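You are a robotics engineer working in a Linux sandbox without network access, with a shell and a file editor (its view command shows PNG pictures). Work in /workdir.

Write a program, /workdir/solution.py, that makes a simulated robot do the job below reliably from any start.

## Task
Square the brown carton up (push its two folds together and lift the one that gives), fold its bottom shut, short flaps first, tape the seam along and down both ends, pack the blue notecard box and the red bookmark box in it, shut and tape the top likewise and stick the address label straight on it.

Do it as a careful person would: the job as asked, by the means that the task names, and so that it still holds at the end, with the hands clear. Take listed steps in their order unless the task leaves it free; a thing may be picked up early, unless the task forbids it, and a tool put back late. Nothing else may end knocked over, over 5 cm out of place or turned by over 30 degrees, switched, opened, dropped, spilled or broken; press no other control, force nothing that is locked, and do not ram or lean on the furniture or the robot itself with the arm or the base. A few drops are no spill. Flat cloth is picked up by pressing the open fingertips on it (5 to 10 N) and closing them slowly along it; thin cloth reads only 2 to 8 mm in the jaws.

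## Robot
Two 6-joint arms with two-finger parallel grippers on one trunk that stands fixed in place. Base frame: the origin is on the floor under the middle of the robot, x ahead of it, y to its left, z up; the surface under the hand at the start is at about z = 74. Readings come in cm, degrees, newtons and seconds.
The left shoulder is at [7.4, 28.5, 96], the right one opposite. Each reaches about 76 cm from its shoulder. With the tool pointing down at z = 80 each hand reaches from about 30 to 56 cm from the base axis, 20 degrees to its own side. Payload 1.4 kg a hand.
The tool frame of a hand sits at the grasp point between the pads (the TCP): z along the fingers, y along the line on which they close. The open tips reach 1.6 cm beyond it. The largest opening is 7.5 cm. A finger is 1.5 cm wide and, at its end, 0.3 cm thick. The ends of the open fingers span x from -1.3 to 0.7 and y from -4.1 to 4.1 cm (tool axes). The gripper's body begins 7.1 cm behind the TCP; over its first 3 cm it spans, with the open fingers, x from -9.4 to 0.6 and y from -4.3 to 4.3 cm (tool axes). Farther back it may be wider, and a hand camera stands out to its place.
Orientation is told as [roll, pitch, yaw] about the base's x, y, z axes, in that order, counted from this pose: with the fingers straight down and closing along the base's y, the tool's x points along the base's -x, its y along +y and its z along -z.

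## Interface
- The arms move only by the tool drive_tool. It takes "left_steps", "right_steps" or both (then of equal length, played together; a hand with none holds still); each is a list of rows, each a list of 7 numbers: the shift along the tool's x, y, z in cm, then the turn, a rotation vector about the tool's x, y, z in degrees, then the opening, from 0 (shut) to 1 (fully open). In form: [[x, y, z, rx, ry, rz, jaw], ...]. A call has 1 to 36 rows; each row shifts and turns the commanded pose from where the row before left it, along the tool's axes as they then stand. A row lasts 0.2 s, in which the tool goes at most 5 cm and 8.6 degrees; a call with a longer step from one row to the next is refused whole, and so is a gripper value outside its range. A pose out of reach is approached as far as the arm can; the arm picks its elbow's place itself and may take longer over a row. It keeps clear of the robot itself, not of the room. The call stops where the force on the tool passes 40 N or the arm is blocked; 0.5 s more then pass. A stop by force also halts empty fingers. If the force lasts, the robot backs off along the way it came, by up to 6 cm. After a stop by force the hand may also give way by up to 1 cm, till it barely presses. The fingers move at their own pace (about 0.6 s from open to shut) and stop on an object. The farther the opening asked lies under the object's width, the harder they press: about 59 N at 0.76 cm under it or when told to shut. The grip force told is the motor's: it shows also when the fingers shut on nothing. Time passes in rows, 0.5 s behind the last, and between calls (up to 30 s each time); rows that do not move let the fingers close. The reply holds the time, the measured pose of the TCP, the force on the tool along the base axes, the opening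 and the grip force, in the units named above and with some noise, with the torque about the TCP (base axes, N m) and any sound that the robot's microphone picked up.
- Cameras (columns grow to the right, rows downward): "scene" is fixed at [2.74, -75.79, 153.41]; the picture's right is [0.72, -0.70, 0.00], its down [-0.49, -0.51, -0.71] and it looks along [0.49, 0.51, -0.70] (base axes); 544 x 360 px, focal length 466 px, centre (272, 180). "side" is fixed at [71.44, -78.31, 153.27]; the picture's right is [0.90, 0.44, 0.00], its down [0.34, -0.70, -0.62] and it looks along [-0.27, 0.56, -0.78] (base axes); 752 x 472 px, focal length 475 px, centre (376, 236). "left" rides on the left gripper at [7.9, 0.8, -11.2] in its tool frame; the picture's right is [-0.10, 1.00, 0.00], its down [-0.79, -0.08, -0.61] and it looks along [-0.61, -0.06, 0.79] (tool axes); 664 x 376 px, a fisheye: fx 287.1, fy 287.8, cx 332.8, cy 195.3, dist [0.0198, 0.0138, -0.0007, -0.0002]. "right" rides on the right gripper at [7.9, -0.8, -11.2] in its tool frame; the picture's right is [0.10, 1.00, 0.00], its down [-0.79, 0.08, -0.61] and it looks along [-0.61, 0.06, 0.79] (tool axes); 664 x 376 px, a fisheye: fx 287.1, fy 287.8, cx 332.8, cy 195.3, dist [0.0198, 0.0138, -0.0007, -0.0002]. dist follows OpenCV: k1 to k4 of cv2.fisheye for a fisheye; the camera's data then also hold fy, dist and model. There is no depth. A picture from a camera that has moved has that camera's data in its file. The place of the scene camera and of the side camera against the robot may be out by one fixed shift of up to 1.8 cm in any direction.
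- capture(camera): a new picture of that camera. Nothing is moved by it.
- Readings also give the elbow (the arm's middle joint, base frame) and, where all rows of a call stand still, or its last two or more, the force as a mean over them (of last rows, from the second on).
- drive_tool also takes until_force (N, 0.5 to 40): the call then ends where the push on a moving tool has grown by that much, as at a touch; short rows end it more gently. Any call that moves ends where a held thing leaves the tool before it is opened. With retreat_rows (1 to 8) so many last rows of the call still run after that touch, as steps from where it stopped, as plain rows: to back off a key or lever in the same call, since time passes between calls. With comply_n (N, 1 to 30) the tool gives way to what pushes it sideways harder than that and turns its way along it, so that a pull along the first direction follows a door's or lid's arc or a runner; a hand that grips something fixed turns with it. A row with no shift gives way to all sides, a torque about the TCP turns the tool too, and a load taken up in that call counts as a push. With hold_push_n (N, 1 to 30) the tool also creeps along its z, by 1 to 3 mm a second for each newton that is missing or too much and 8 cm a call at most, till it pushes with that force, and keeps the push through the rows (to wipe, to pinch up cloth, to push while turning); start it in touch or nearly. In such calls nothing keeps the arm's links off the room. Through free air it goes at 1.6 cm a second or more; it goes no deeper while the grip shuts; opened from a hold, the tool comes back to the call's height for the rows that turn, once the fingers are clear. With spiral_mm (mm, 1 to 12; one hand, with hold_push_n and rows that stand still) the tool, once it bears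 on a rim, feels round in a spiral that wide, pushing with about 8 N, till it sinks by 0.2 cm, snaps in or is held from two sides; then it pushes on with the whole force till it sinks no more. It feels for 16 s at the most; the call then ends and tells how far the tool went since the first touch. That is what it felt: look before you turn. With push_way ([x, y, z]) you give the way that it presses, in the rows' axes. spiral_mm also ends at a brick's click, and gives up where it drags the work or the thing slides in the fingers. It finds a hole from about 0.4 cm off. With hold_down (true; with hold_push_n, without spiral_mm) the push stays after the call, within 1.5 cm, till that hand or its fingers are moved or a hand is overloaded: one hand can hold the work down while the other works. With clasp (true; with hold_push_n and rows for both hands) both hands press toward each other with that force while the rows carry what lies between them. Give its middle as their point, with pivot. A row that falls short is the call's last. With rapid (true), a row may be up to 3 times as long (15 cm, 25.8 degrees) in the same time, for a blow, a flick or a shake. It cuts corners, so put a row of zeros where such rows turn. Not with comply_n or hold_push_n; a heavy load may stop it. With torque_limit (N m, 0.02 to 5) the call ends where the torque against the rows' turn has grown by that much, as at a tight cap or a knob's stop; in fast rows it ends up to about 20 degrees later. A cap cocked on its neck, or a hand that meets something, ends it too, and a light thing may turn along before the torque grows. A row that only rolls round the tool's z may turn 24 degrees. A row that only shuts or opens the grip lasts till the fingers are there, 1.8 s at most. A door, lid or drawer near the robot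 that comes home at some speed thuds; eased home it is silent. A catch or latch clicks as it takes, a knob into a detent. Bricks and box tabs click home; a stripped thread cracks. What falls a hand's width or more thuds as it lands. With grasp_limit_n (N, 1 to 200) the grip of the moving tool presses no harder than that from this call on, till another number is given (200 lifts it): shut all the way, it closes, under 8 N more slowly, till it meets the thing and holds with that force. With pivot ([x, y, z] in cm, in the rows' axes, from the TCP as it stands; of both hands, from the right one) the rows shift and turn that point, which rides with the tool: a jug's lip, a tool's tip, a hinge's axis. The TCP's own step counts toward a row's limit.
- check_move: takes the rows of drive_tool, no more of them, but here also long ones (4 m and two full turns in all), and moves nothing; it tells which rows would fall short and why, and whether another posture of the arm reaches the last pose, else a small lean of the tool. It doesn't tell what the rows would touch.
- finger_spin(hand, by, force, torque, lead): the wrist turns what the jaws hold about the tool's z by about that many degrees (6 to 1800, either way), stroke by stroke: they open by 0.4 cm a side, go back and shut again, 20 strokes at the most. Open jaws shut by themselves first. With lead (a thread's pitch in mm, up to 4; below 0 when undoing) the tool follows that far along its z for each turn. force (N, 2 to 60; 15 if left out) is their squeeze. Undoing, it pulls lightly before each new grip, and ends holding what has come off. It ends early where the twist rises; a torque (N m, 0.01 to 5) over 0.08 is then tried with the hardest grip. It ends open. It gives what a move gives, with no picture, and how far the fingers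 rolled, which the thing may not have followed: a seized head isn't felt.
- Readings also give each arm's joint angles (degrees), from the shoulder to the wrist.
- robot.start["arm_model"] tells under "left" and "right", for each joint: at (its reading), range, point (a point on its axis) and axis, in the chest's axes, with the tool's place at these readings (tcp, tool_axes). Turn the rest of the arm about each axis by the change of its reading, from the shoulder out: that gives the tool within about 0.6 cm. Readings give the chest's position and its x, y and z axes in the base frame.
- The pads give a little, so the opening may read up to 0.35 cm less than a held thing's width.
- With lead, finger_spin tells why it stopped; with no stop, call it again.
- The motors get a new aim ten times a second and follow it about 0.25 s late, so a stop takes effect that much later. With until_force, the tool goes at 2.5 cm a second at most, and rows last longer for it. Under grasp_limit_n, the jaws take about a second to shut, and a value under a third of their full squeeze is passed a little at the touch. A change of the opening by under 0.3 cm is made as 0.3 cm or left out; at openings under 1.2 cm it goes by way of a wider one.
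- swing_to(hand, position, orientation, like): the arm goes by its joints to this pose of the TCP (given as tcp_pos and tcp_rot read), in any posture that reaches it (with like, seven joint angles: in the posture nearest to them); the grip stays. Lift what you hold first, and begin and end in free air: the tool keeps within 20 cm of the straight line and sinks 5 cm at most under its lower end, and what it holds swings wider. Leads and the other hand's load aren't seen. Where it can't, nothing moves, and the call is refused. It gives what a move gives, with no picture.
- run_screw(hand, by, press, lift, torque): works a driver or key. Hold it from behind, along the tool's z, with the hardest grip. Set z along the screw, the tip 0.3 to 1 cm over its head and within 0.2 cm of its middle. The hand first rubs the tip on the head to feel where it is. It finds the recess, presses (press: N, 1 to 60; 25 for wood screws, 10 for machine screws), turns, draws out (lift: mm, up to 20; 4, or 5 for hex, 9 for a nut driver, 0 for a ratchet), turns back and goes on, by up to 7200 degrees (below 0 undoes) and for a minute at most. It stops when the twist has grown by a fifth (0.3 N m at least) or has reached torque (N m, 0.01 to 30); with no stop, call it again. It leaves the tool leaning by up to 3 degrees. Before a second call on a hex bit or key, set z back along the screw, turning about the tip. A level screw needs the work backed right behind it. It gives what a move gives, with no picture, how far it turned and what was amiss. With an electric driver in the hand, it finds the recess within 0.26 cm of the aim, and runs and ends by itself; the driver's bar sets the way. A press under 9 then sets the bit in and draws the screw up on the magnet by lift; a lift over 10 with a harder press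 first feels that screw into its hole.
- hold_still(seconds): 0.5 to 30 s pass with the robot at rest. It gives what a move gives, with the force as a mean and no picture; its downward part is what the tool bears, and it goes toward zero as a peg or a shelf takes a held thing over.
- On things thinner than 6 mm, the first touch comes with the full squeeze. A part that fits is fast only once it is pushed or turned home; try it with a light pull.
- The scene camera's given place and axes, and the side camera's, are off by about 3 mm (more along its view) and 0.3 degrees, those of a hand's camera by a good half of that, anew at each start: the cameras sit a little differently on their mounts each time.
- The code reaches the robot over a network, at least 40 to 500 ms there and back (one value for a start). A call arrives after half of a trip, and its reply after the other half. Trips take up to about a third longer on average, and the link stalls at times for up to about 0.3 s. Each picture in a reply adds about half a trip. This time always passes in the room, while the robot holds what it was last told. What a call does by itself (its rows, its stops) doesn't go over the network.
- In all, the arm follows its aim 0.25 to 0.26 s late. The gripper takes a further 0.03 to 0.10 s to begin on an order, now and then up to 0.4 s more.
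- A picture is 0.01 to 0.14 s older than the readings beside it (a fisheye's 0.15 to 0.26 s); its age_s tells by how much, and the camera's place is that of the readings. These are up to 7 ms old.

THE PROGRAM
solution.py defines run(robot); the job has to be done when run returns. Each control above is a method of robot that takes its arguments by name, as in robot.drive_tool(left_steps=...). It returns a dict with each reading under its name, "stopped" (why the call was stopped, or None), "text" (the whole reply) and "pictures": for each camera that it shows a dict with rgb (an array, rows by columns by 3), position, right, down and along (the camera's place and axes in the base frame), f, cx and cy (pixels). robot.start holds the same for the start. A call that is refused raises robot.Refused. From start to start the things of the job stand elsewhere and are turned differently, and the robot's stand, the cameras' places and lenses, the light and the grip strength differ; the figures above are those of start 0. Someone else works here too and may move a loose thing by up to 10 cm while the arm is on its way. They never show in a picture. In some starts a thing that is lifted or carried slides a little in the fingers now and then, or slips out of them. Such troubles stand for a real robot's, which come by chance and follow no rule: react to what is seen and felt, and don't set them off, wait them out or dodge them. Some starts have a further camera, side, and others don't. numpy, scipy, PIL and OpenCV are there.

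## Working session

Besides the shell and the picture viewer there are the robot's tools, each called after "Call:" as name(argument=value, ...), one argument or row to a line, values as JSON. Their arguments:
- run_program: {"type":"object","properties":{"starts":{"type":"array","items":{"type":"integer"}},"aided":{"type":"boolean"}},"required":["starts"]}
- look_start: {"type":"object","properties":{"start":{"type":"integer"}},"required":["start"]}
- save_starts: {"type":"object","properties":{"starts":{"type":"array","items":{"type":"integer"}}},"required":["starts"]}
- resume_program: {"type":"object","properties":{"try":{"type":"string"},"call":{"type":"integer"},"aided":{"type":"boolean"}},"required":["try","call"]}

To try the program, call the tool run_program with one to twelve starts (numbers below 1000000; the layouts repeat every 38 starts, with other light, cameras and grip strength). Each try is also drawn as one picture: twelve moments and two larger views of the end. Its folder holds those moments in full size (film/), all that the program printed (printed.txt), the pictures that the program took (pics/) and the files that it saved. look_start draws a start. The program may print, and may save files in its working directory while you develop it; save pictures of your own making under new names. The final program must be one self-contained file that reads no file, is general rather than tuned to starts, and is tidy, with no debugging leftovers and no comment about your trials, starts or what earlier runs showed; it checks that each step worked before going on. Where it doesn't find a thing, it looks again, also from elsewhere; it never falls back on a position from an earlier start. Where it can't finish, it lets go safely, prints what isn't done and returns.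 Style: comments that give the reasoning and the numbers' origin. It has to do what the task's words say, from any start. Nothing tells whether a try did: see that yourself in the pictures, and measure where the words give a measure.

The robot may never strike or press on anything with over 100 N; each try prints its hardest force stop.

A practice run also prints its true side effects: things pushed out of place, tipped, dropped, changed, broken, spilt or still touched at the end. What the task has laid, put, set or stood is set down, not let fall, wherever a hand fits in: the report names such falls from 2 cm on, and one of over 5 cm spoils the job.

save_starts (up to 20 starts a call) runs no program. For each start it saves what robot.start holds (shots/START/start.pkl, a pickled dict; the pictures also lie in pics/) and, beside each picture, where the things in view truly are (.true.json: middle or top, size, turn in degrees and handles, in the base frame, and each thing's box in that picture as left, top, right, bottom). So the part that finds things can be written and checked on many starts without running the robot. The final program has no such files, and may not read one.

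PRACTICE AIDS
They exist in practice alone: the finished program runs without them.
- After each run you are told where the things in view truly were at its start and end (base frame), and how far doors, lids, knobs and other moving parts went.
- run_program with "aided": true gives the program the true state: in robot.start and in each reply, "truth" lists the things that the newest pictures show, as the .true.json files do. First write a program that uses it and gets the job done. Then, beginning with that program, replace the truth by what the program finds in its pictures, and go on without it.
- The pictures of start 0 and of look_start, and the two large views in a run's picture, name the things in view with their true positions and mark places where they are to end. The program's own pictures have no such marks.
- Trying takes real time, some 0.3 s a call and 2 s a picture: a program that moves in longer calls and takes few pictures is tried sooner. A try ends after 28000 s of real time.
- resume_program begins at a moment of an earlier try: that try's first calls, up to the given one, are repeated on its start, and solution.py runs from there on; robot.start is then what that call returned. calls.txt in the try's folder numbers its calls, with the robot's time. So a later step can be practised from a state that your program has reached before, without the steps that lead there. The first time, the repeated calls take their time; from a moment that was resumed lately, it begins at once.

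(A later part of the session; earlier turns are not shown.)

```bash
cd /workdir; cat src/40_room.py src/50_carry.py
```

```text
# ---------------------------------------------------------------- the workplace

def table_top(views):
    """The table as a box: only at its height do all pictures show the same mottling."""
    patterns, bare = vec([mottling(view) for view in views]).swapaxes(0, 1)
    squares = (patterns ** 2).sum(axis=0)
    shared, whole = (cv2.blur(a, (7, 7)) for a in (patterns.sum(axis=0) ** 2 - squares,
                                                   squares * (bare.sum(axis=0) - 1)))
    alike = shared > 0.6 * whole + 1e-4
    rows, columns = (np.flatnonzero(alike.sum(axis=k) > 12 * PER_CM) for k in (1, 0))
    low, high = PLAN[rows[0], columns[0]] - 10 * Z, PLAN[rows[-1], columns[-1]]
    return Box((low + high) / 2, np.eye(3), (high - low) / 2)


def leaflet_at(foot):
    """The sheet rises 26.5 cm over 19.3 cm; the wedge under it is taken to be full."""
    turn = turned(Z * wrap(foot.yaw, 180)) @ turned(Y * -54)
    sheet = brick("leaflet", None, (33, 43, 12))
    return replace(sheet, place=foot.place + turn @ vec(15.5, 0, -6), turn=turn)


def feeder_under(label):
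    """The label sticks out of its feeder towards the robot."""
    yaw = wrap(label.yaw + 90, 180)
    return FEEDER.slid((*(label.place + 3.5 * level(yaw))[:2], yaw))


def roomiest(candidates, rate, ample=2.0):
    """The first candidate that leaves ample room, or else the one that leaves the most, and that room."""
    best, most = None, -np.inf
    for candidate in candidates:
        room = rate(candidate)
        if room > most:
            best, most = candidate, room
        if room >= ample:
            break
    return best, most


def choose(what, candidates, rate, ample=2.0):
    best, room = roomiest(candidates, rate, ample)
    # The balls and boxes are a little larger than what they stand for.
    check(room > -1, f"there is no room to {what}")
    return best


def check(condition, complaint):
    if not condition:
        raise Failed(complaint)


def apart(first, second):
    """The gap between two boxes along the axis that parts them best; below 0 they overlap."""
    ways = np.c_[first.axes, second.axes].T
    reach = sum(np.abs(ways @ box.axes) @ box.half for box in (first, second))
    return (np.abs(ways @ (first.centre - second.centre)) - reach).max()


# Out of the other arm's way, with the hand high beside the trunk.
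REST = vec(-50, -20, 125, 75, 0, 0)
# In the tool's frame: the middle of the part of the picture that the fingers leave free.
GAZE = unit((-0.25, 0, 0.97))


class Work:
    """The robot with all that it has found out about the table and the things on it."""

    def __init__(self, robot):
        self.robot = robot
        self.arms = Arms(robot)
        self.eyes = Eyes(robot, self.arms)
        self.table = None
        self.things = {}
        # Each thing's place when first taken, and the grip on the gun.
        self.homes, self.gun_grip = {}, None

    @property
    def carton(self):
        return self.things["carton"]

    @property
    def edge(self):
        return self.table.centre[0] - self.table.half[0]

    def note(self, thing):
        self.things[thing.name] = thing
        return thing

    def boxes(self, *without):
        """What the arms keep clear of. A wall may stand behind the table and at its right end."""
        if self.table is None:
            # Until it has been seen: anything up to 9 cm tall on the table, 32 cm out of reach.
            return [on_table((60, 0), 0, (84, 240, 9)), on_table((85, 0), 0, (36, 240, 32))]
        walls = [Box(self.table.centre + way * (self.table.half + 22), np.eye(3), 200 - 180 * np.abs(way))
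                 for way in (X, -Y)]
        things = [thing.box() for name, thing in self.things.items() if name not in without]
        return walls + things + [self.table] * ("table" not in without)

    def ease(self, *touched, loads=None, without=(), **ways):
        """The room that the ways leave; the fingers may meet the table and the things given."""
        boxes = self.boxes("table", *without, *(thing.name for thing in touched))
        return self.arms.ease(boxes, [self.table, *(thing.box() for thing in touched)], loads, **ways)

    def gap_round(self, thing, *without):
        """The gap that the thing would keep from the others."""
        box = thing.box()
        return min(apart(box, other) for other in self.boxes("table", thing.name, *without))

    def over_table(self, points):
        """How far the points lie inside the table's outline."""
        return (self.table.half - np.abs(vec(points) - self.table.centre))[..., :2].min()

    def travel(self, *without, **aims):
        """Bring the hands to their aims, one after the other, clearing the way where needed."""
        def gap(hand):
            return self.arms.clearance(hand, self.arms.joints(hand, aims[hand]), [], aims[hand].jaw)

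        for hand in sorted(aims, key=gap, reverse=True):
            other = other_than(hand)
            arrived = other in aims and np.allclose(self.arms.aim[other].place, aims[other].place, atol=0.1)
            if gap(hand) < 4 and not arrived and not self.arms.aim[other].force.any():
                self.rest(other)
            self.arms.travel(hand, aims[hand], self.boxes(*without))

    def rest(self, *hands):
        for hand in hands:
            posture = Posture(self.arms.mount[hand], REST * MIRROR[hand])
            self.arms.travel(hand, Aim(posture.place, posture.turn), self.boxes())

    def picture(self, *cameras):
        # A hand's picture is up to 0.26 s old, so the arms have to be at rest before it.
        self.arms.reply = self.robot.hold_still(seconds=0.5)
        return [self.eyes.take(camera) for camera in cameras]

    def outlooks(self, hand, point, distance):
        """Poses from which the hand's camera sees the point, those near the present one first."""
        camera, aims = self.eyes.seat[hand][0], []
        for towards, tilt, roll in product(range(-90, 91, 30), (20, 40), (0, -50, 50)):
            turn = pointing(towards + (-30 if hand == "left" else 30), tilt, roll) @ axes(GAZE, X).T
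            aims.append(Aim(point - turn @ (distance * GAZE + camera), turn))
        now = self.arms.joints(hand)
        return sorted(aims, key=lambda aim: np.linalg.norm(self.arms.joints(hand, aim) - now))

    def look_at(self, hand, point, distance):
        """Take the hand to where its camera has a free view of the point, and take a picture."""
        other = other_than(hand)
        twin, radii = self.arms.balls(other, self.arms.joints(other))

        def rate(aim):
            line = np.linspace(aim.place + aim.turn @ self.eyes.seat[hand][0], point, 8)[:6]
            free = (np.linalg.norm(line[:, None] - twin, axis=-1) - radii).min() - 3
            return min(free, self.arms.ease(self.boxes(), **{hand: aim, other: self.arms.aim[other]}))

        self.travel(**{hand: choose("look", self.outlooks(hand, point, distance), rate, ample=4)})
        return self.picture(hand)

    def sights(self, thing, views):
        """The best few sights of the thing, where it is thought to be."""
        box = thing.box()
        others = [other for name, other in self.things.items()
                  if name != thing.name and (thing.name, name) != (LABEL.name, FEEDER.name)]
        sights = [Sight(view, box.centre, np.linalg.norm(box.half) + 3, thing.material, self.table, others)
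                  for view in views if (box.centre - view.place) @ view.turn[:, 2] > 0]
        parts = thing.parts()
        return sorted(sights, key=lambda s: -s.weight * np.abs(s.votes * s.cover(parts)).sum())[:5]

    def fit(self, thing, views, shape=None, spread=(1, 1, 5)):
        """The thing as the pictures show it, or None if it is not about where it was thought."""
        sights = self.sights(thing, views)
        thing = best_fit(sights, shape or thing.slid, vec(spread))
        match, seen = agreement(sights, thing.parts())
        return thing if match > 0.4 and seen > 0.15 else None

    def search(self, thing, views):
        """Look for the thing all over the table."""
        others = [other for name, other in self.things.items() if name not in (thing.name, FEEDER.name)]
        return self.fit(search_plan(views, thing, self.table, others), views)

    def sweep(self, postures=SURVEY):
        """Pictures of the whole table from both hands and the fixed cameras."""
        views = []
        for hand in HANDS:
            self.rest(other_than(hand))
            for q in postures * MIRROR[hand]:
                if self.table is None or self.arms.clearance(hand, q, self.boxes()) > 3:
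                    posture = Posture(self.arms.mount[hand], q)
                    self.arms.travel(hand, Aim(posture.place, posture.turn, 0), self.boxes())
                    views += self.picture(hand)
        self.rest(hand)
        return views + self.picture(*self.eyes.fixed)

    def inspect(self, spread, hands=HANDS):
        """Look at the carton and fit its place, turn, corner angle and, given more spreads, upper flaps."""
        views = [view for hand in hands for view in self.look_at(hand, self.carton.box().centre, 38)]
        found = self.fit(self.carton, views + self.picture(*self.eyes.fixed), self.carton.bent, spread)
        check(found, "the carton is not as it should be")
        return self.note(found)

    def find(self, thing, views):
        """The thing where it now is: near its known place, else anywhere in these or new pictures."""
        found = self.fit(thing, views) or self.search(thing, self.sweep())
        check(found, f"the {thing.name} is not to be seen")
        return self.note(found)


def survey(work):
    """Calibrate the arms and cameras, and find the table and all things on it."""
    views = work.sweep()
    matches, error = calibrate(work.eyes, views)
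    # A good fit has over a thousand matches that agree to about 0.03 of a pixel's angle times 100.
    check(matches > 300 and error < 0.1, "the arms could not be calibrated on the table's pattern")
    for hand in HANDS:
        work.arms.aim[hand] = work.arms.measured(hand)
    work.table = table_top(views)
    work.things = {}
    foot = work.search(LEAFLET_FOOT, views)
    if foot:
        work.note(leaflet_at(foot))
    for thing in (GUN, *GOODS, LABEL, lying_carton((0, 0), 0, FLAT)):
        found = work.search(thing, views) or work.search(thing, work.sweep())
        check(found, f"the {thing.name} is not to be seen")
        work.note(found)
    work.note(feeder_under(work.things[LABEL.name]))
    # End for end the flat carton has the same outline but for the slits between its flaps.
    sights = work.sights(work.carton, views)
    work.note(max((best_fit(sights, work.carton.slid((0, 0, turn)).slid, vec(0.5, 0.5, 2)) for turn in (0, 180)),
                  key=lambda carton: sum(sight.score(carton.parts()) for sight in sights)))


# ---------------------------------------------------------------- picking and placing

@dataclass
class Grip:
    """The TCP's pose in a thing's own frame, with the jaws' opening before and width after."""
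    place: np.ndarray
    turn: np.ndarray
    opening: float
    width: float

    def aim(self, thing, jaw=0, force=(0, 0, 0), contact=(0, 0, 0)):
        return Aim(thing.place + thing.turn @ self.place, thing.turn @ self.turn, jaw, vec(force),
                   (vec(contact) - self.place) @ self.turn)

    def held(self, thing, tool):
        turn = tool.turn @ self.turn.T
        return replace(thing, place=tool.place - turn @ self.place, turn=turn)

    def load(self, thing):
        if thing.name == GUN.name:
            weight, centre, balls = GUN_WEIGHT, vec(3.25, 0, 0), GUN_BALLS
        else:
            x, y, radius = thing.size / 2 - (1, 1, 0)
            weight, centre, balls = 0.6, np.zeros(3), vec(list(product((-x, x), (-y, 0, y), [0], [radius])))
        return Load(weight, (centre - self.place) @ self.turn,
                    np.c_[(balls[:, :3] - self.place) @ self.turn, balls[:, 3]])


def handle_grip(camera_side, tilt):
    """On the gun's handle just behind the roll, the fingers leaning towards the roll."""
    return Grip(vec(-6, -1.7, -0.2), axes(vec(sin(tilt), 0, -cos(tilt)), camera_side * X), 0.7, 2.2)


# The wrist cannot roll far enough to take the gun for taping from where it lies, so the gun is
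# first turned with the hand the other way round.
CARRYING, TAPING = handle_grip(-1, 20), handle_grip(1, 15)
GUN_WEIGHT = 4.3
GUN_BALLS = vec([(x, -1.7, 0, 1.8) for x in (-13.7, -10.7, -7.7, -4.7)]
                + [(3.75 + 3 * cos(a), 0.85 + 3 * sin(a), z, 2.4) for a in range(0, 360, 60) for z in (-0.8, 0.8)]
                + [(13.3, -4.1, -1, 2.2), (13.3, -4.1, 1, 2.2), (10.3, -3.6, 0, 2.5), (-1.7, -2.6, 0, 2.5)])


def box_grips(thing, tilts=(0, 15, 30)):
    """From above across the width, the fingertips 1.6 cm down its sides."""
    width, _, height = thing.size
    return [Grip(Z * height / 2, pointing(towards, tilt), (width + 1.9) / OPENING, width)
            for tilt in tilts for towards in (90, -90)]


def ease_of_grip(work, hand, thing, grip):
    aim = grip.aim(thing, grip.opening)
    # Fingers may pass close by a neighbour; 1.5 cm more keeps that from ruling the choice.
    return min(work.ease(thing, **{hand: [aim, aim.shifted(9 * Z)]}) + 1.5,
               work.ease(*{**work.things, thing.name: thing}.values(), **{hand: [aim, aim.shifted(9 * Z)]}))


def pick(work, hand, name, plan):
    """Grip the thing as plan(thing) says. Returns the grip, with the thing not yet lifted."""
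    arms = work.arms
    for _ in range(3):
        thing = work.things[name]
        grip = plan(thing)
        over = grip.aim(thing, grip.opening).shifted(10 * Z)
        # Held as for taping, the camera would be past the roll, which it has to see.
        work.travel(**{hand: over.shifted(5 * thing.turn[:, 0] * (grip is TAPING))})
        found = work.find(thing, work.picture(hand, *work.eyes.fixed))
        if np.linalg.norm(found.place - thing.place) < 2 and abs(wrap(found.yaw - thing.yaw)) < 12 \
                and np.linalg.norm(arms.aim[hand].place - over.place) < 6:
            break
    else:
        raise Failed(f"the {name} does not stay where it was seen")
    work.homes.setdefault(name, found)
    aim = grip.aim(found, grip.opening)
    arms.move(**{hand: aim.shifted(5 * Z)})
    arms.move(step=1.5, **{hand: aim})
    # The small boxes are light card: 14 N carries them and leaves them whole.
    width = arms.grip(hand, 0, grasp_limit_n=200 if name == GUN.name else 14)
    check(abs(width - grip.width) < 0.7, f"the {hand} hand has missed the {name}")
    arms.load[hand] = grip.load(found)
    return grip


def seated(work, hand, thing, grip):
    """The grip as the cameras now show it: a thing may have slid or turned between the pads."""
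    arms = work.arms
    arms.load[hand] = replace(arms.load[hand], balls=Load().balls)
    views, tool = work.picture(*HANDS, *work.eyes.fixed), arms.measured(hand)

    def slid(change):
        return grip.held(thing, Aim(tool.place + tool.turn @ (change * (1, 0, 1)), tool.turn @ turned(change * Y)))

    found = work.fit(grip.held(thing, tool), views, slid, (0.5, 4, 0.5))
    if found:
        grip = replace(grip, place=(tool.place - found.place) @ found.turn, turn=found.turn.T @ tool.turn)
    arms.load[hand] = grip.load(thing)
    return grip


def put(work, hand, thing, grip, opening=None):
    """Lower the thing from above its place and let go."""
    arms = work.arms
    arms.move(step=1, **{hand: grip.aim(thing).shifted(-0.1 * Z)})
    check(abs(arms.width(hand) - grip.width) < 0.7, f"the {thing.name} is no longer in the {hand} hand")
    arms.load[hand] = Load()
    arms.move(**{hand: grip.aim(thing)})
    arms.grip(hand, opening or grip.opening, grasp_limit_n=200)
    arms.move(**{hand: arms.aim[hand].shifted(9 * Z)})
    work.note(thing)


def carry(work, hand, name, aim):
    """Go straight if that is free, since a thing that slips then falls least far."""
    way = [work.arms.aim[hand].towards(aim, k) for k in np.linspace(0, 1, 12)]
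    other = other_than(hand)
    if work.arms.ease(work.boxes(name), **{hand: way, other: work.arms.aim[other]}) > 0.8:
        work.arms.move(step=2.5, **{hand: way})
    else:
        work.travel(name, **{hand: aim})


def shift(work, hand, name, places, grips, lift):
    """Take the thing to the first of the places that suits, keeping it low over the table."""
    def plan(thing):
        nonlocal goal
        usable = [(grip, ease_of_grip(work, hand, thing, grip)) for grip in grips]
        goal, (grip, _) = choose(f"move the {name}", product(places, usable),
                                 lambda c: c[1][1] if c[1][1] < 0 else
                                 min(c[1][1], ease_of_grip(work, hand, c[0], c[1][0])))
        return grip

    goal = None
    grip = pick(work, hand, name, plan)
    thing = work.things[name]
    work.arms.move(step=1, **{hand: grip.aim(thing).shifted(lift * Z)})
    carry(work, hand, name, grip.aim(goal).shifted(lift * Z))
    put(work, hand, goal, grip)


def laid(thing, x, y, yaw):
    return thing.slid((x - thing.place[0], y - thing.place[1], yaw - thing.yaw))


def turn_gun(work):
    """Lay the gun to the right of the work, turned so that it can be taken for taping."""
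    gun = work.things[GUN.name]
    places = [laid(gun, work.edge + x, y, yaw)
              for y, yaw, x in product(range(-61, -45, 3), (30, 38, 46), (15, 12, 18))]
    places = [place for place in places
              if work.gap_round(place, "carton") > 2 and ease_of_grip(work, "right", place, TAPING) > 2.5]
    shift(work, "right", GUN.name, places, [CARRYING], lift=4)


def return_gun(work):
    shift(work, "right", GUN.name, [work.homes[GUN.name]], [CARRYING], lift=4)


def clear_goods(work):
    """Move each box, where needed, to the left of the work and within easy reach of the left hand."""
    def handy(thing):
        return (thing.box().corners()[:, 1].min() > 11 and
                max(ease_of_grip(work, "left", thing, grip) for grip in box_grips(thing, [0])) > 2)

    # The one farther left goes first, as it may be in the other's way.
    for thing in sorted((work.things[good.name] for good in GOODS), key=lambda thing: -thing.place[1]):
        if not handy(thing):
            spots = sorted(product(work.edge + np.arange(6, 26, 3), range(16, 40, 3), (90, 45, 0, 135)),
                           key=lambda spot: np.linalg.norm(spot[:2] - thing.place[:2]))
            places = (laid(thing, x, y, thing.yaw + wrap(yaw - thing.yaw, 180)) for x, y, yaw in spots)
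            places = [place for place in places if work.over_table(place.box().corners()) > 1.5
                      and work.gap_round(place) > 3]
            shift(work, "left", thing.name, list(islice(filter(handy, places), 12)), box_grips(thing), lift=4.5)
```

```bash
cd /workdir; cat src/60_square.py src/65_flaps.py
```

```text
# ---------------------------------------------------------------- squaring the carton up

def opened(flat, corner):
    """The lying tube at another corner angle, its lower wall where it was."""
    return lying_carton(flat.place + level(flat.yaw) * WIDTH / 2 * (cos(flat.corner) - cos(corner)), flat.yaw, corner)


# Ways to hold the hands at the folds: the slant against the carton's length, and the roll.
AT_FOLDS = {"left": list(product((180, 155, 205), (-90, 90))), "right": list(product((-20, 0, 20), (90, -90)))}


def on_fold(flat, hand, style, corner, push=0.0, lift=2.0):
    """The left fingertips against the left fold; the right fold in the notch of the right ones.

    The right hand pushes along the short wall, which keeps the fold in the notch, and lifts it with
    the 2 N that the four creases take.
    """
    d, lower = level(flat.yaw), flat.walls()[0][3]
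    out, onwards = Z * sin(corner) - d * cos(corner), Z * cos(corner) + d * sin(corner)
    force, (slant, roll) = lift * onwards - push * out, style
    if hand == "left":
        return tips_at(lower + d * LENGTH / 2, pointing(flat.yaw + slant, 33, roll), 0,
                       -d * (force @ d) - (2 + 0.1 * push) * Z)
    tilt = np.interp(corner, (30, 70, 90, 120), (35, 52, 45, 30))
    return tips_at(lower - d * LENGTH / 2 + (WIDTH - 0.1) * out, pointing(flat.yaw + slant, tilt, roll), 0.13, force)


def together(poses):
    """From a list of both hands' aims to each hand's list."""
    return {hand: [pose[hand] for pose in poses] for hand in poses[0]}


def beside_fold(flat, hand, style, height):
    aim = on_fold(flat, hand, style, 0)
    return Aim(aim.place + level(flat.yaw) * (2 if hand == "left" else -2) + height * Z, aim.turn, aim.jaw)


def ease_at_fold(work, flat, hand, style):
    way = [beside_fold(flat, hand, style, height) for height in (0, 5)]
    way += [on_fold(flat, hand, style, corner) for corner in ((45, 90, 115, 140) if hand == "right" else ())]
    return min(work.ease(flat, **{hand: way}), work.over_table(way[0].tip) - 1)


def square_up(work, push):
    arms, flat = work.arms, work.carton
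    styles = {hand: choose("square the carton up", AT_FOLDS[hand],
                           lambda style: ease_at_fold(work, flat, hand, style)) for hand in HANDS}

    def ways(steps, hands=HANDS):
        return {hand: [on_fold(flat, hand, styles[hand], *step) for step in steps] for hand in hands}

    work.travel(**{hand: beside_fold(flat, hand, styles[hand], 5) for hand in HANDS})
    # The tips slide up to the folds on the table, so that they meet both layers.
    arms.move(step=1.5, **{hand: replace(beside_fold(flat, hand, styles[hand], -0.1), force=-2 * Z) for hand in HANDS})
    arms.move(step=0.7, **ways([(0, 2, -2), (0, 12, -2)]))
    # The flat carton buckles at about 14 N, and then takes less and less.
    arms.move(step=0.8, turn=3, **ways([(3, 12, 0), (7, push, 0.5), (15, push, 1), (25, 11, 2), (40, 8, 2),
                                        (55, 6, 2), (70, 5, 2), (90, 5, 1.5)]))
    work.note(opened(flat, 90))
    arms.move(left=beside_fold(flat, "left", styles["left"], 2))
    work.rest("left")
    # The creases spring back by about 50 degrees, so the tube is leant over as far as it goes.
    arms.move(step=0.8, turn=3, **ways([(100, 5, 1.5), (115, 5, 1.5), (128, 4, 1.5), (140, 3, 1.5), (130, 1, 0),
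                                        (115, 0, 0), (100, 0, 0)], ["right"]))
    arms.move(right=arms.aim["right"].shifted(5 * Z))
    work.note(opened(flat, 80))


def tipped(place, yaw, angle, corner):
    """The tube with its near end raised from lying (0 degrees) to standing (90)."""
    d = level(yaw)
    return Carton(place, turned(d * angle) @ np.c_[d, Z, np.cross(d, Z)], corner)


def raising(lying, standing):
    """The carton on its way from lying to standing, 2.5 cm clear of the table."""
    way = []
    for k in np.linspace(0, 1, 7):
        place = lying.place + k * (standing.place - lying.place)
        place[2] = TABLE + 2.5 + (standing.place[2] - TABLE) * sin(90 * k) + (lying.place[2] - TABLE) * cos(90 * k)
        way.append(replace(tipped(place, lying.yaw + k * wrap(standing.yaw - lying.yaw), 90 * k, lying.corner),
                           upper=lying.upper))
    return way


# Ways to pinch a flap for raising: the hand, its slant off the tube's axis, its droop, and how far
# along the flap it goes towards its own side.
PINCHES = [("left", 55, 20, 0), ("left", 55, 35, 5), ("left", 70, 35, 5), ("right", 55, 20, 0)]


def pinching_long(carton, pinch, lying, jaw=0):
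    """On the uppermost flap at the near end, from the hand's own side.

    As far as the tube is lying, the fingers droop against the flap, to keep the hand off the trunk.
    That leaves the flap bent out by 8 degrees, which the standing pose allows for.
    """
    (hand, slant, droop, along), (d, n, u) = pinch, carton.turn.T
    side, droop = d if hand == "left" else -d, 8 + lying * (droop - 8)
    point = carton.walls()[0][2] - (CREASE[2] + FLAP[2] - 2.5) * u + along * side
    return tips_at(point, axes((u * cos(droop) - n * sin(droop)) * cos(slant) - side * sin(slant), side), jaw)


def taking_long(lying, pinch):
    on = pinching_long(lying, pinch, 1, 0.5)
    return [on.shifted(1.5 * Z - 5 * lying.turn[:, 2]), on]


def standing_way(pinch, lying, standing):
    """Aims for: the open fingers off the flap, on it, the raising, setting down, drawing off."""
    poses = raising(lying, standing)
    way = [pinching_long(pose, pinch, k) for pose, k in zip(poses, np.linspace(1, 0, len(poses)))]
    last = way[-1].shifted(-2.6 * Z)
    return [*taking_long(lying, pinch), *way, last, replace(last, jaw=0.5).backed(6)]


def stand_up(work, places):
    """Raise the lying tube by a long flap and stand it at the first of the places that suits."""
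    arms, lying = work.arms, work.carton

    def rate(candidate):
        standing, pinch = candidate
        return min(work.ease(without=["carton"], **{pinch[0]: standing_way(pinch, lying, standing)}),
                   *(work.gap_round(pose) + 1.5 for pose in raising(lying, standing)[1:]))

    standing, pinch = choose("stand the carton up", ((place, pinch) for place in places for pinch in PINCHES), rate)
    hand, (off, on, *way, down, away) = pinch[0], standing_way(pinch, lying, standing)
    work.travel(**{hand: off})
    arms.move(**{hand: on})
    check(0.05 < arms.grip(hand, 0) < 1, "the fingers have missed the flap")
    arms.load[hand] = Load(1.0, (lying.place - on.place) @ on.turn)
    arms.move(turn=5, **{hand: way})
    arms.move(step=1, **{hand: down})
    arms.load[hand] = Load()
    arms.grip(hand, 0.5)
    arms.move(**{hand: away})
    # The lower long wall is now the near one.
    work.note(replace(standing, corner=180 - lying.corner))


def pressing(flat, spots, force=0.0, before=None):
    """Shut fingertips on spots of the flat carton. The table holds it back with 0.4 of their force."""
    aims = {}
    for hand, (spot, turn) in spots.items():
        point = flat.place + flat.turn @ spot
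        pull = np.zeros(3) if before is None else point - before.place - before.turn @ spot
        pull = 0.4 * pull / max(np.linalg.norm(pull), 0.3)
        aims[hand] = tips_at(vec(*point[:2], TABLE + 1), turn, 0, force * (pull - Z))
    return aims


def sliding(flat, goal, share=1.0):
    change = vec(*(goal.place - flat.place)[:2], wrap(goal.yaw - flat.yaw))
    return [flat.slid(k * change) for k in np.linspace(0, share, 7)]


def drags(flat, goal):
    """Ways to drag the carton towards the goal: two hands can turn it, one can only shift it."""
    shifted = laid(flat, *goal.place[:2], flat.yaw)
    single = [(sliding(flat, shifted), {"right": (np.zeros(3), pointing(20, tilt))}) for tilt in (10, 35)]
    double = []
    for share, across, tilt in product((1, 0.6, 0.3), (90, 115, 65, 140), (30, 50)):
        way = sliding(flat, goal, share)
        spot = 9 * level(across) @ way[3].turn
        double.append((way, {"left": (spot, pointing(-50, tilt)), "right": (-spot, pointing(35, 25))}))
    return single + double if abs(wrap(goal.yaw - flat.yaw)) < 8 else double + single


def bring_flat(work):
    """Drag the flat carton to where both hands can square it up and one can then raise it."""
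    arms = work.arms

    def ease_at(flat):
        tube, room = opened(flat, 80), min(work.gap_round(flat) + 1.5, work.over_table(flat.place) - 4)
        tests = [(AT_FOLDS[hand], partial(ease_at_fold, work, flat, hand)) for hand in HANDS]
        tests += [(PINCHES, lambda pinch: work.ease(tube, **{pinch[0]: taking_long(tube, pinch)}))]
        for styles, rate in tests:
            if room > 0:
                room = min(room, roomiest(styles, rate, ample=3)[1])
        return room

    def swept(way):
        # A tight place at the start is no reason to stay there.
        return min(work.gap_round(pose) + 2 + max(0, 1 - work.gap_round(way[0])) for pose in way[1:])

    for _ in range(6):
        flat = work.find(work.carton, work.look_at("right", work.carton.place, 38) + work.picture(*work.eyes.fixed))
        if ease_at(flat) > 1.5:
            return
        spots = sorted(product(work.edge + np.arange(8, 30, 2.5), range(-34, -8, 3), range(60, 125, 10)),
                       key=lambda s: np.linalg.norm([*(s[:2] - flat.place[:2]), 0.3 * wrap(s[2] - flat.yaw)]))
        goal, room = roomiest((laid(flat, *spot) for spot in spots),
                              lambda goal: min(ease_at(goal), swept(sliding(flat, goal)) + 0.5), ample=3)
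        if ease_at(flat) > room - 0.8:
            return
        way, spots = choose("drag the carton", drags(flat, goal), lambda drag: min(
            swept(drag[0]), work.ease(flat, **together([pressing(pose, drag[1]) for pose in drag[0]]))))
        work.travel(**{hand: aim.shifted(5 * Z) for hand, aim in pressing(flat, spots).items()})
        arms.move(step=1.5, **together([pressing(flat, spots, force) for force in (0, 6)]))
        arms.move(step=1, **together([pressing(pose, spots, 6, before) for before, pose in zip(way, way[1:])]))
        arms.move(**{hand: [aim, aim.shifted(6 * Z)] for hand, aim in pressing(way[-1], spots).items()})
        work.note(way[-1])
    raise Failed("the flat carton does not come to where it can be squared up")


# ---------------------------------------------------------------- folding the flaps

# The flaps, with the carton's length pointing to the robot's left.
SHORT, NEAR, FAR = {"left": 0, "right": 1}, 2, 3


def on_flap(carton, k, turn, angle, force=0.0, jaw=0.35, radius=5.3):
    """The flap between the open fingers, the outer one's pad pushing it over."""
    hinge, inward = carton.hinge(k)
    pad = -np.sign(inward @ turn[:, 1]) * jaw * OPENING / 2 * Y
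    onwards = inward * cos(angle) - Z * sin(angle)
    point = hinge + radius * (inward * sin(angle) + Z * cos(angle)) - 0.2 * onwards
    return replace(tips_at(point - turn @ pad, turn, jaw, force * onwards), contact=TIP + pad)


def astride(carton, k, turn, radius, jaw):
    hinge, inward = carton.hinge(k)
    return tips_at(hinge + radius * (inward * sin(carton.upper[k]) + Z * cos(carton.upper[k])), turn, jaw)


# Ways to hold a hand at a short flap: its tilt along the crease and, for reach, its lean inwards.
AT_SHORTS = [(25, 0), (10, 0), (40, 0), (25, 10), (25, 20), (10, 20), (40, 20), (25, 30)]


def short_turn(carton, hand, style, angle=0):
    """The jaws close across the flap. Deep in the carton the fingers lean, to keep off its rim."""
    inward = carton.hinge(SHORT[hand])[1]
    lean = turned(np.cross(inward, Z) * np.interp(angle, (0, 100), (style[1], 20)))
    return lean @ pointing(heading(inward) + (90 if hand == "left" else -90), style[0])


def on_short(carton, hand, style, angle, force=None):
    # A short flap gives at 5.5 N; past 100 degrees less of the push is lost to friction.
    force = np.interp(angle, (60, 100), (5.5, 4.5)) if force is None else force
    return on_flap(carton, SHORT[hand], short_turn(carton, hand, style, angle), angle, force)


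def over_short(carton, hand, style, radius=5.2, jaw=0):
    return astride(carton, SHORT[hand], short_turn(carton, hand, style), radius, jaw)


def short_style(work, hand, found, goal):
    """The best way for that hand to take its short flap and fold it at the goal, and the room left."""
    def rate(style):
        way = [over_short(goal, hand, style, 9, 0.7)] + [on_short(goal, hand, style, a) for a in (0, 45, 90, 137)]
        return min(work.ease(replace(goal, upper=SHUT), **{hand: way}),
                   work.ease(replace(found, upper=SHUT), **{hand: over_short(found, hand, style, 9, 0.7)}) + 1)

    return roomiest(AT_SHORTS, rate)


def flap_angle(work, hand, k):
    """How far the finger that pushes the flap has truly got."""
    tool, (hinge, inward) = work.arms.measured(hand), work.carton.hinge(k)
    out = tool.place + tool.turn @ work.arms.aim[hand].contact - hinge
    return np.degrees(np.arctan2(out @ inward, out[2]))


def take_flaps(work, over, on):
    """Come down astride two flaps and pinch them."""
    work.travel(**over)
    work.arms.move(step=1.5, **{hand: replace(on[hand], jaw=over[hand].jaw) for hand in HANDS})
    work.arms.move(**on)
    work.arms.move(**on)
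    check(all(0.05 < work.arms.width(hand) < 1 for hand in HANDS), "the fingers have missed a flap")


def slide_by_flaps(work, goal, pinching):
    """Slide the carton, held by two flaps, to the goal and make it square on the way."""
    found = work.carton
    way = [pinching(replace(pose, corner=corner))
           for pose, corner in zip(sliding(found, goal), np.linspace(found.corner, 90, 7))]
    work.arms.move(step=1, turn=3, **{hand: [aim.shifted(0.3 * Z) for aim in aims] + aims[-1:]
                                      for hand, aims in together(way).items()})
    return work.note(replace(found, place=goal.place, turn=goal.turn, corner=90))


def fold_shorts(work, goal):
    arms, found = work.arms, work.carton
    styles = {hand: short_style(work, hand, found, goal)[0] for hand in HANDS}

    def pinching(carton, *how):
        return {hand: over_short(carton, hand, styles[hand], *how) for hand in HANDS}

    def folding(steps, hands=HANDS):
        return {hand: [on_short(carton, hand, styles[hand], *step) for step in steps] for hand in hands}

    take_flaps(work, pinching(found, 9, 0.7), pinching(found))
    carton = slide_by_flaps(work, goal, pinching)
    # The short flaps pass between the long ones only while the tube is square. So the jaws open
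    # under load, lest it spring back, and the left hand holds on until the right flap is well in.
    held = {hand: replace(arms.aim[hand], force=5.5 * carton.hinge(SHORT[hand])[1]) for hand in HANDS}
    arms.move(step=1, **held)
    first = [[8], [16], [25]]
    arms.move(step=1, **folding(first, ["right"]))
    arms.move(step=1, **folding(first, ["left"]))
    # A flap springs back by 55 degrees, so it has to be folded as far as it goes, to 137.
    for steps in ([[35], [45], [60], [75], [90]], [[105], [120], (137, 9)]):
        arms.move(step=1, **folding(steps))
        reached = min(flap_angle(work, hand, SHORT[hand]) for hand in HANDS)
        if reached < 75:
            break
    arms.move(**{hand: way + [over_short(carton, hand, styles[hand], 9, 0.35)]
                 for hand, way in folding([(min(reached, angle), 0) for angle in (120, 90, 60)]).items()})
    work.note(replace(carton, upper=vec(82, 82, 0, 0)))
    check(reached > 125, "the short flaps have not gone in")


# Ways to hold the hands at the long flaps, each coming along the creases from its own end:
# the slant against the creases, and the tilt. The left hand pinches its flap, so it must not slant.
AT_LONGS = {"left": [(180, 65), (180, 55), (180, 75)], "right": list(product((-10, -20, -28), (35, 45, 25)))}
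HALF_SHUT = 50


def long_turn(carton, style):
    return pointing(carton.yaw + style[0], style[1])


def top_of(carton):
    """The middle of the seam when the upper flaps are shut."""
    return carton.place + (CREASE[2] + CARD / 2) * Z


def bending_far(carton, style, angle, jaw=0):
    """The far flap pinched at its left end and turned about its crease.

    The crease takes 50 N cm. With 9 N downwards along a line 5.5 cm inside it, the hand gives
    that moment, and the carton neither slides nor tips.
    """
    hinge, inward = carton.hinge(FAR)
    hinge, swing = hinge + 7.8 * level(carton.yaw), turned(np.cross(Z, inward) * angle)
    aim = tips_at(hinge + swing @ (4.8 * Z), swing @ long_turn(carton, style), jaw, -9 * Z * (jaw == 0))
    return replace(aim, contact=(hinge + min(5.5, angle / 3) * inward - aim.place) @ aim.turn)


def far_way(carton, style):
    """The left hand's aims: off its flap and astride it, bending it, drawing off."""
    d, on, last = level(carton.yaw), bending_far(carton, style, 0, 0.5), bending_far(carton, style, HALF_SHUT, 0.3)
    bending = [bending_far(carton, style, angle) for angle in np.linspace(0, HALF_SHUT, 7)]
    return [on.shifted(3 * d + 3 * Z), on], bending, [last, last.shifted(5 * d)]


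def on_both_shorts(carton):
    """Fully open, the fingers just span the gap between the two short flaps."""
    on = tips_at(top_of(carton) + 1.5 * level(carton.yaw + 90) - 0.9 * Z, pointing(carton.yaw - 90, 25), 1, -2 * Z)
    return [on.backed(10), on.backed(3), on]


def on_both_longs(carton, style, along, angle, force):
    """One finger on each long flap, so that their sideways pushes cancel."""
    gap = (WIDTH - 2 * 5.4 * sin(angle) + CARD * cos(angle) + 1.5 * abs(sin(style[0]))) / abs(cos(style[0]))
    point = top_of(carton) + along * level(carton.yaw) + 5.4 * cos(angle) * Z
    return tips_at(point, long_turn(carton, style), min(1, gap / OPENING), -force * Z)


def shutting(carton, style, along):
    return [on_both_longs(carton, style, along, angle, 14) for angle in (HALF_SHUT, 60, 70, 80, 90)]


def near_way(carton, style):
    """The right hand's aims: over its flap and outside it, pushing it half shut, shutting both.

    While one finger pushes, the hand is rolled so that the other passes over the far flap's edge.
    """
    d = level(carton.yaw)
    steps = ((-20, 0, 10, 18), (-20, 0, 6.5, 18), (0, 2, 6, 18), (10, 6, 6, 18), (20, 8, 6, 18), (35, 8.5, 5.8, 18),
             (HALF_SHUT, 8.5, 5.5, 12))
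    way = [on_flap(carton, NEAR, turned(-roll * d) @ long_turn(carton, style), angle, force, 1, radius).shifted(2 * d)
           for angle, force, radius, roll in steps]
    return way[:2], way[2:], shutting(carton, style, 2 + 3 * sin(style[0]))


def chain(*parts):
    return [aim for part in parts for aim in (part if isinstance(part, list) else [part])]


def long_style(work, carton, hand):
    way = far_way if hand == "left" else near_way
    return roomiest(AT_LONGS[hand], lambda style: work.ease(replace(carton, upper=SHUT), **{hand: chain(*way(carton, style))}))


def fold_longs(work):
    """Fold the long flaps down once; they then stay about half shut.

    The short flaps stand some 10 degrees proud, and a long flap would wedge on their edges. So
    they are held down until the far flap lies on them.
    """
    arms, carton = work.arms, work.carton
    left, right = (long_style(work, carton, hand)[0] for hand in HANDS)
    (taking, bending, leaving), (over, pushing, pressing) = far_way(carton, left), near_way(carton, right)
    holding = on_both_shorts(carton)
    work.travel(left=taking[0], right=holding[0])
    arms.move(step=1.5, left=taking[1])
    check(0.05 < arms.grip("left", 0) < 1, "the fingers have missed a flap")
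    arms.move(step=1.5, right=holding)
    arms.move(step=1, turn=3, left=bending)
    arms.move(right=[holding[0], *over])
    # The left hand takes up the right one's push, or the carton would slide and tip.
    for aim in pushing:
        arms.move(step=1, right=aim, left=replace(bending[-1], force=bending[-1].force - aim.force * (1, 1, 0)))
    arms.move(step=1, right=replace(pressing[0], force=-10 * Z), left=replace(bending[-1], force=np.zeros(3)))
    for aim in leaving: arms.move(step=1, left=aim)
    for aim in pressing: arms.move(step=1, right=aim)
    arms.move(step=1, right=[on_both_longs(carton, right, 2, angle, 0) for angle in (90, 60, 40)] + [over[0].shifted(3 * Z)])
    work.note(replace(carton, upper=vec(86, 86, 45, 45)))
```

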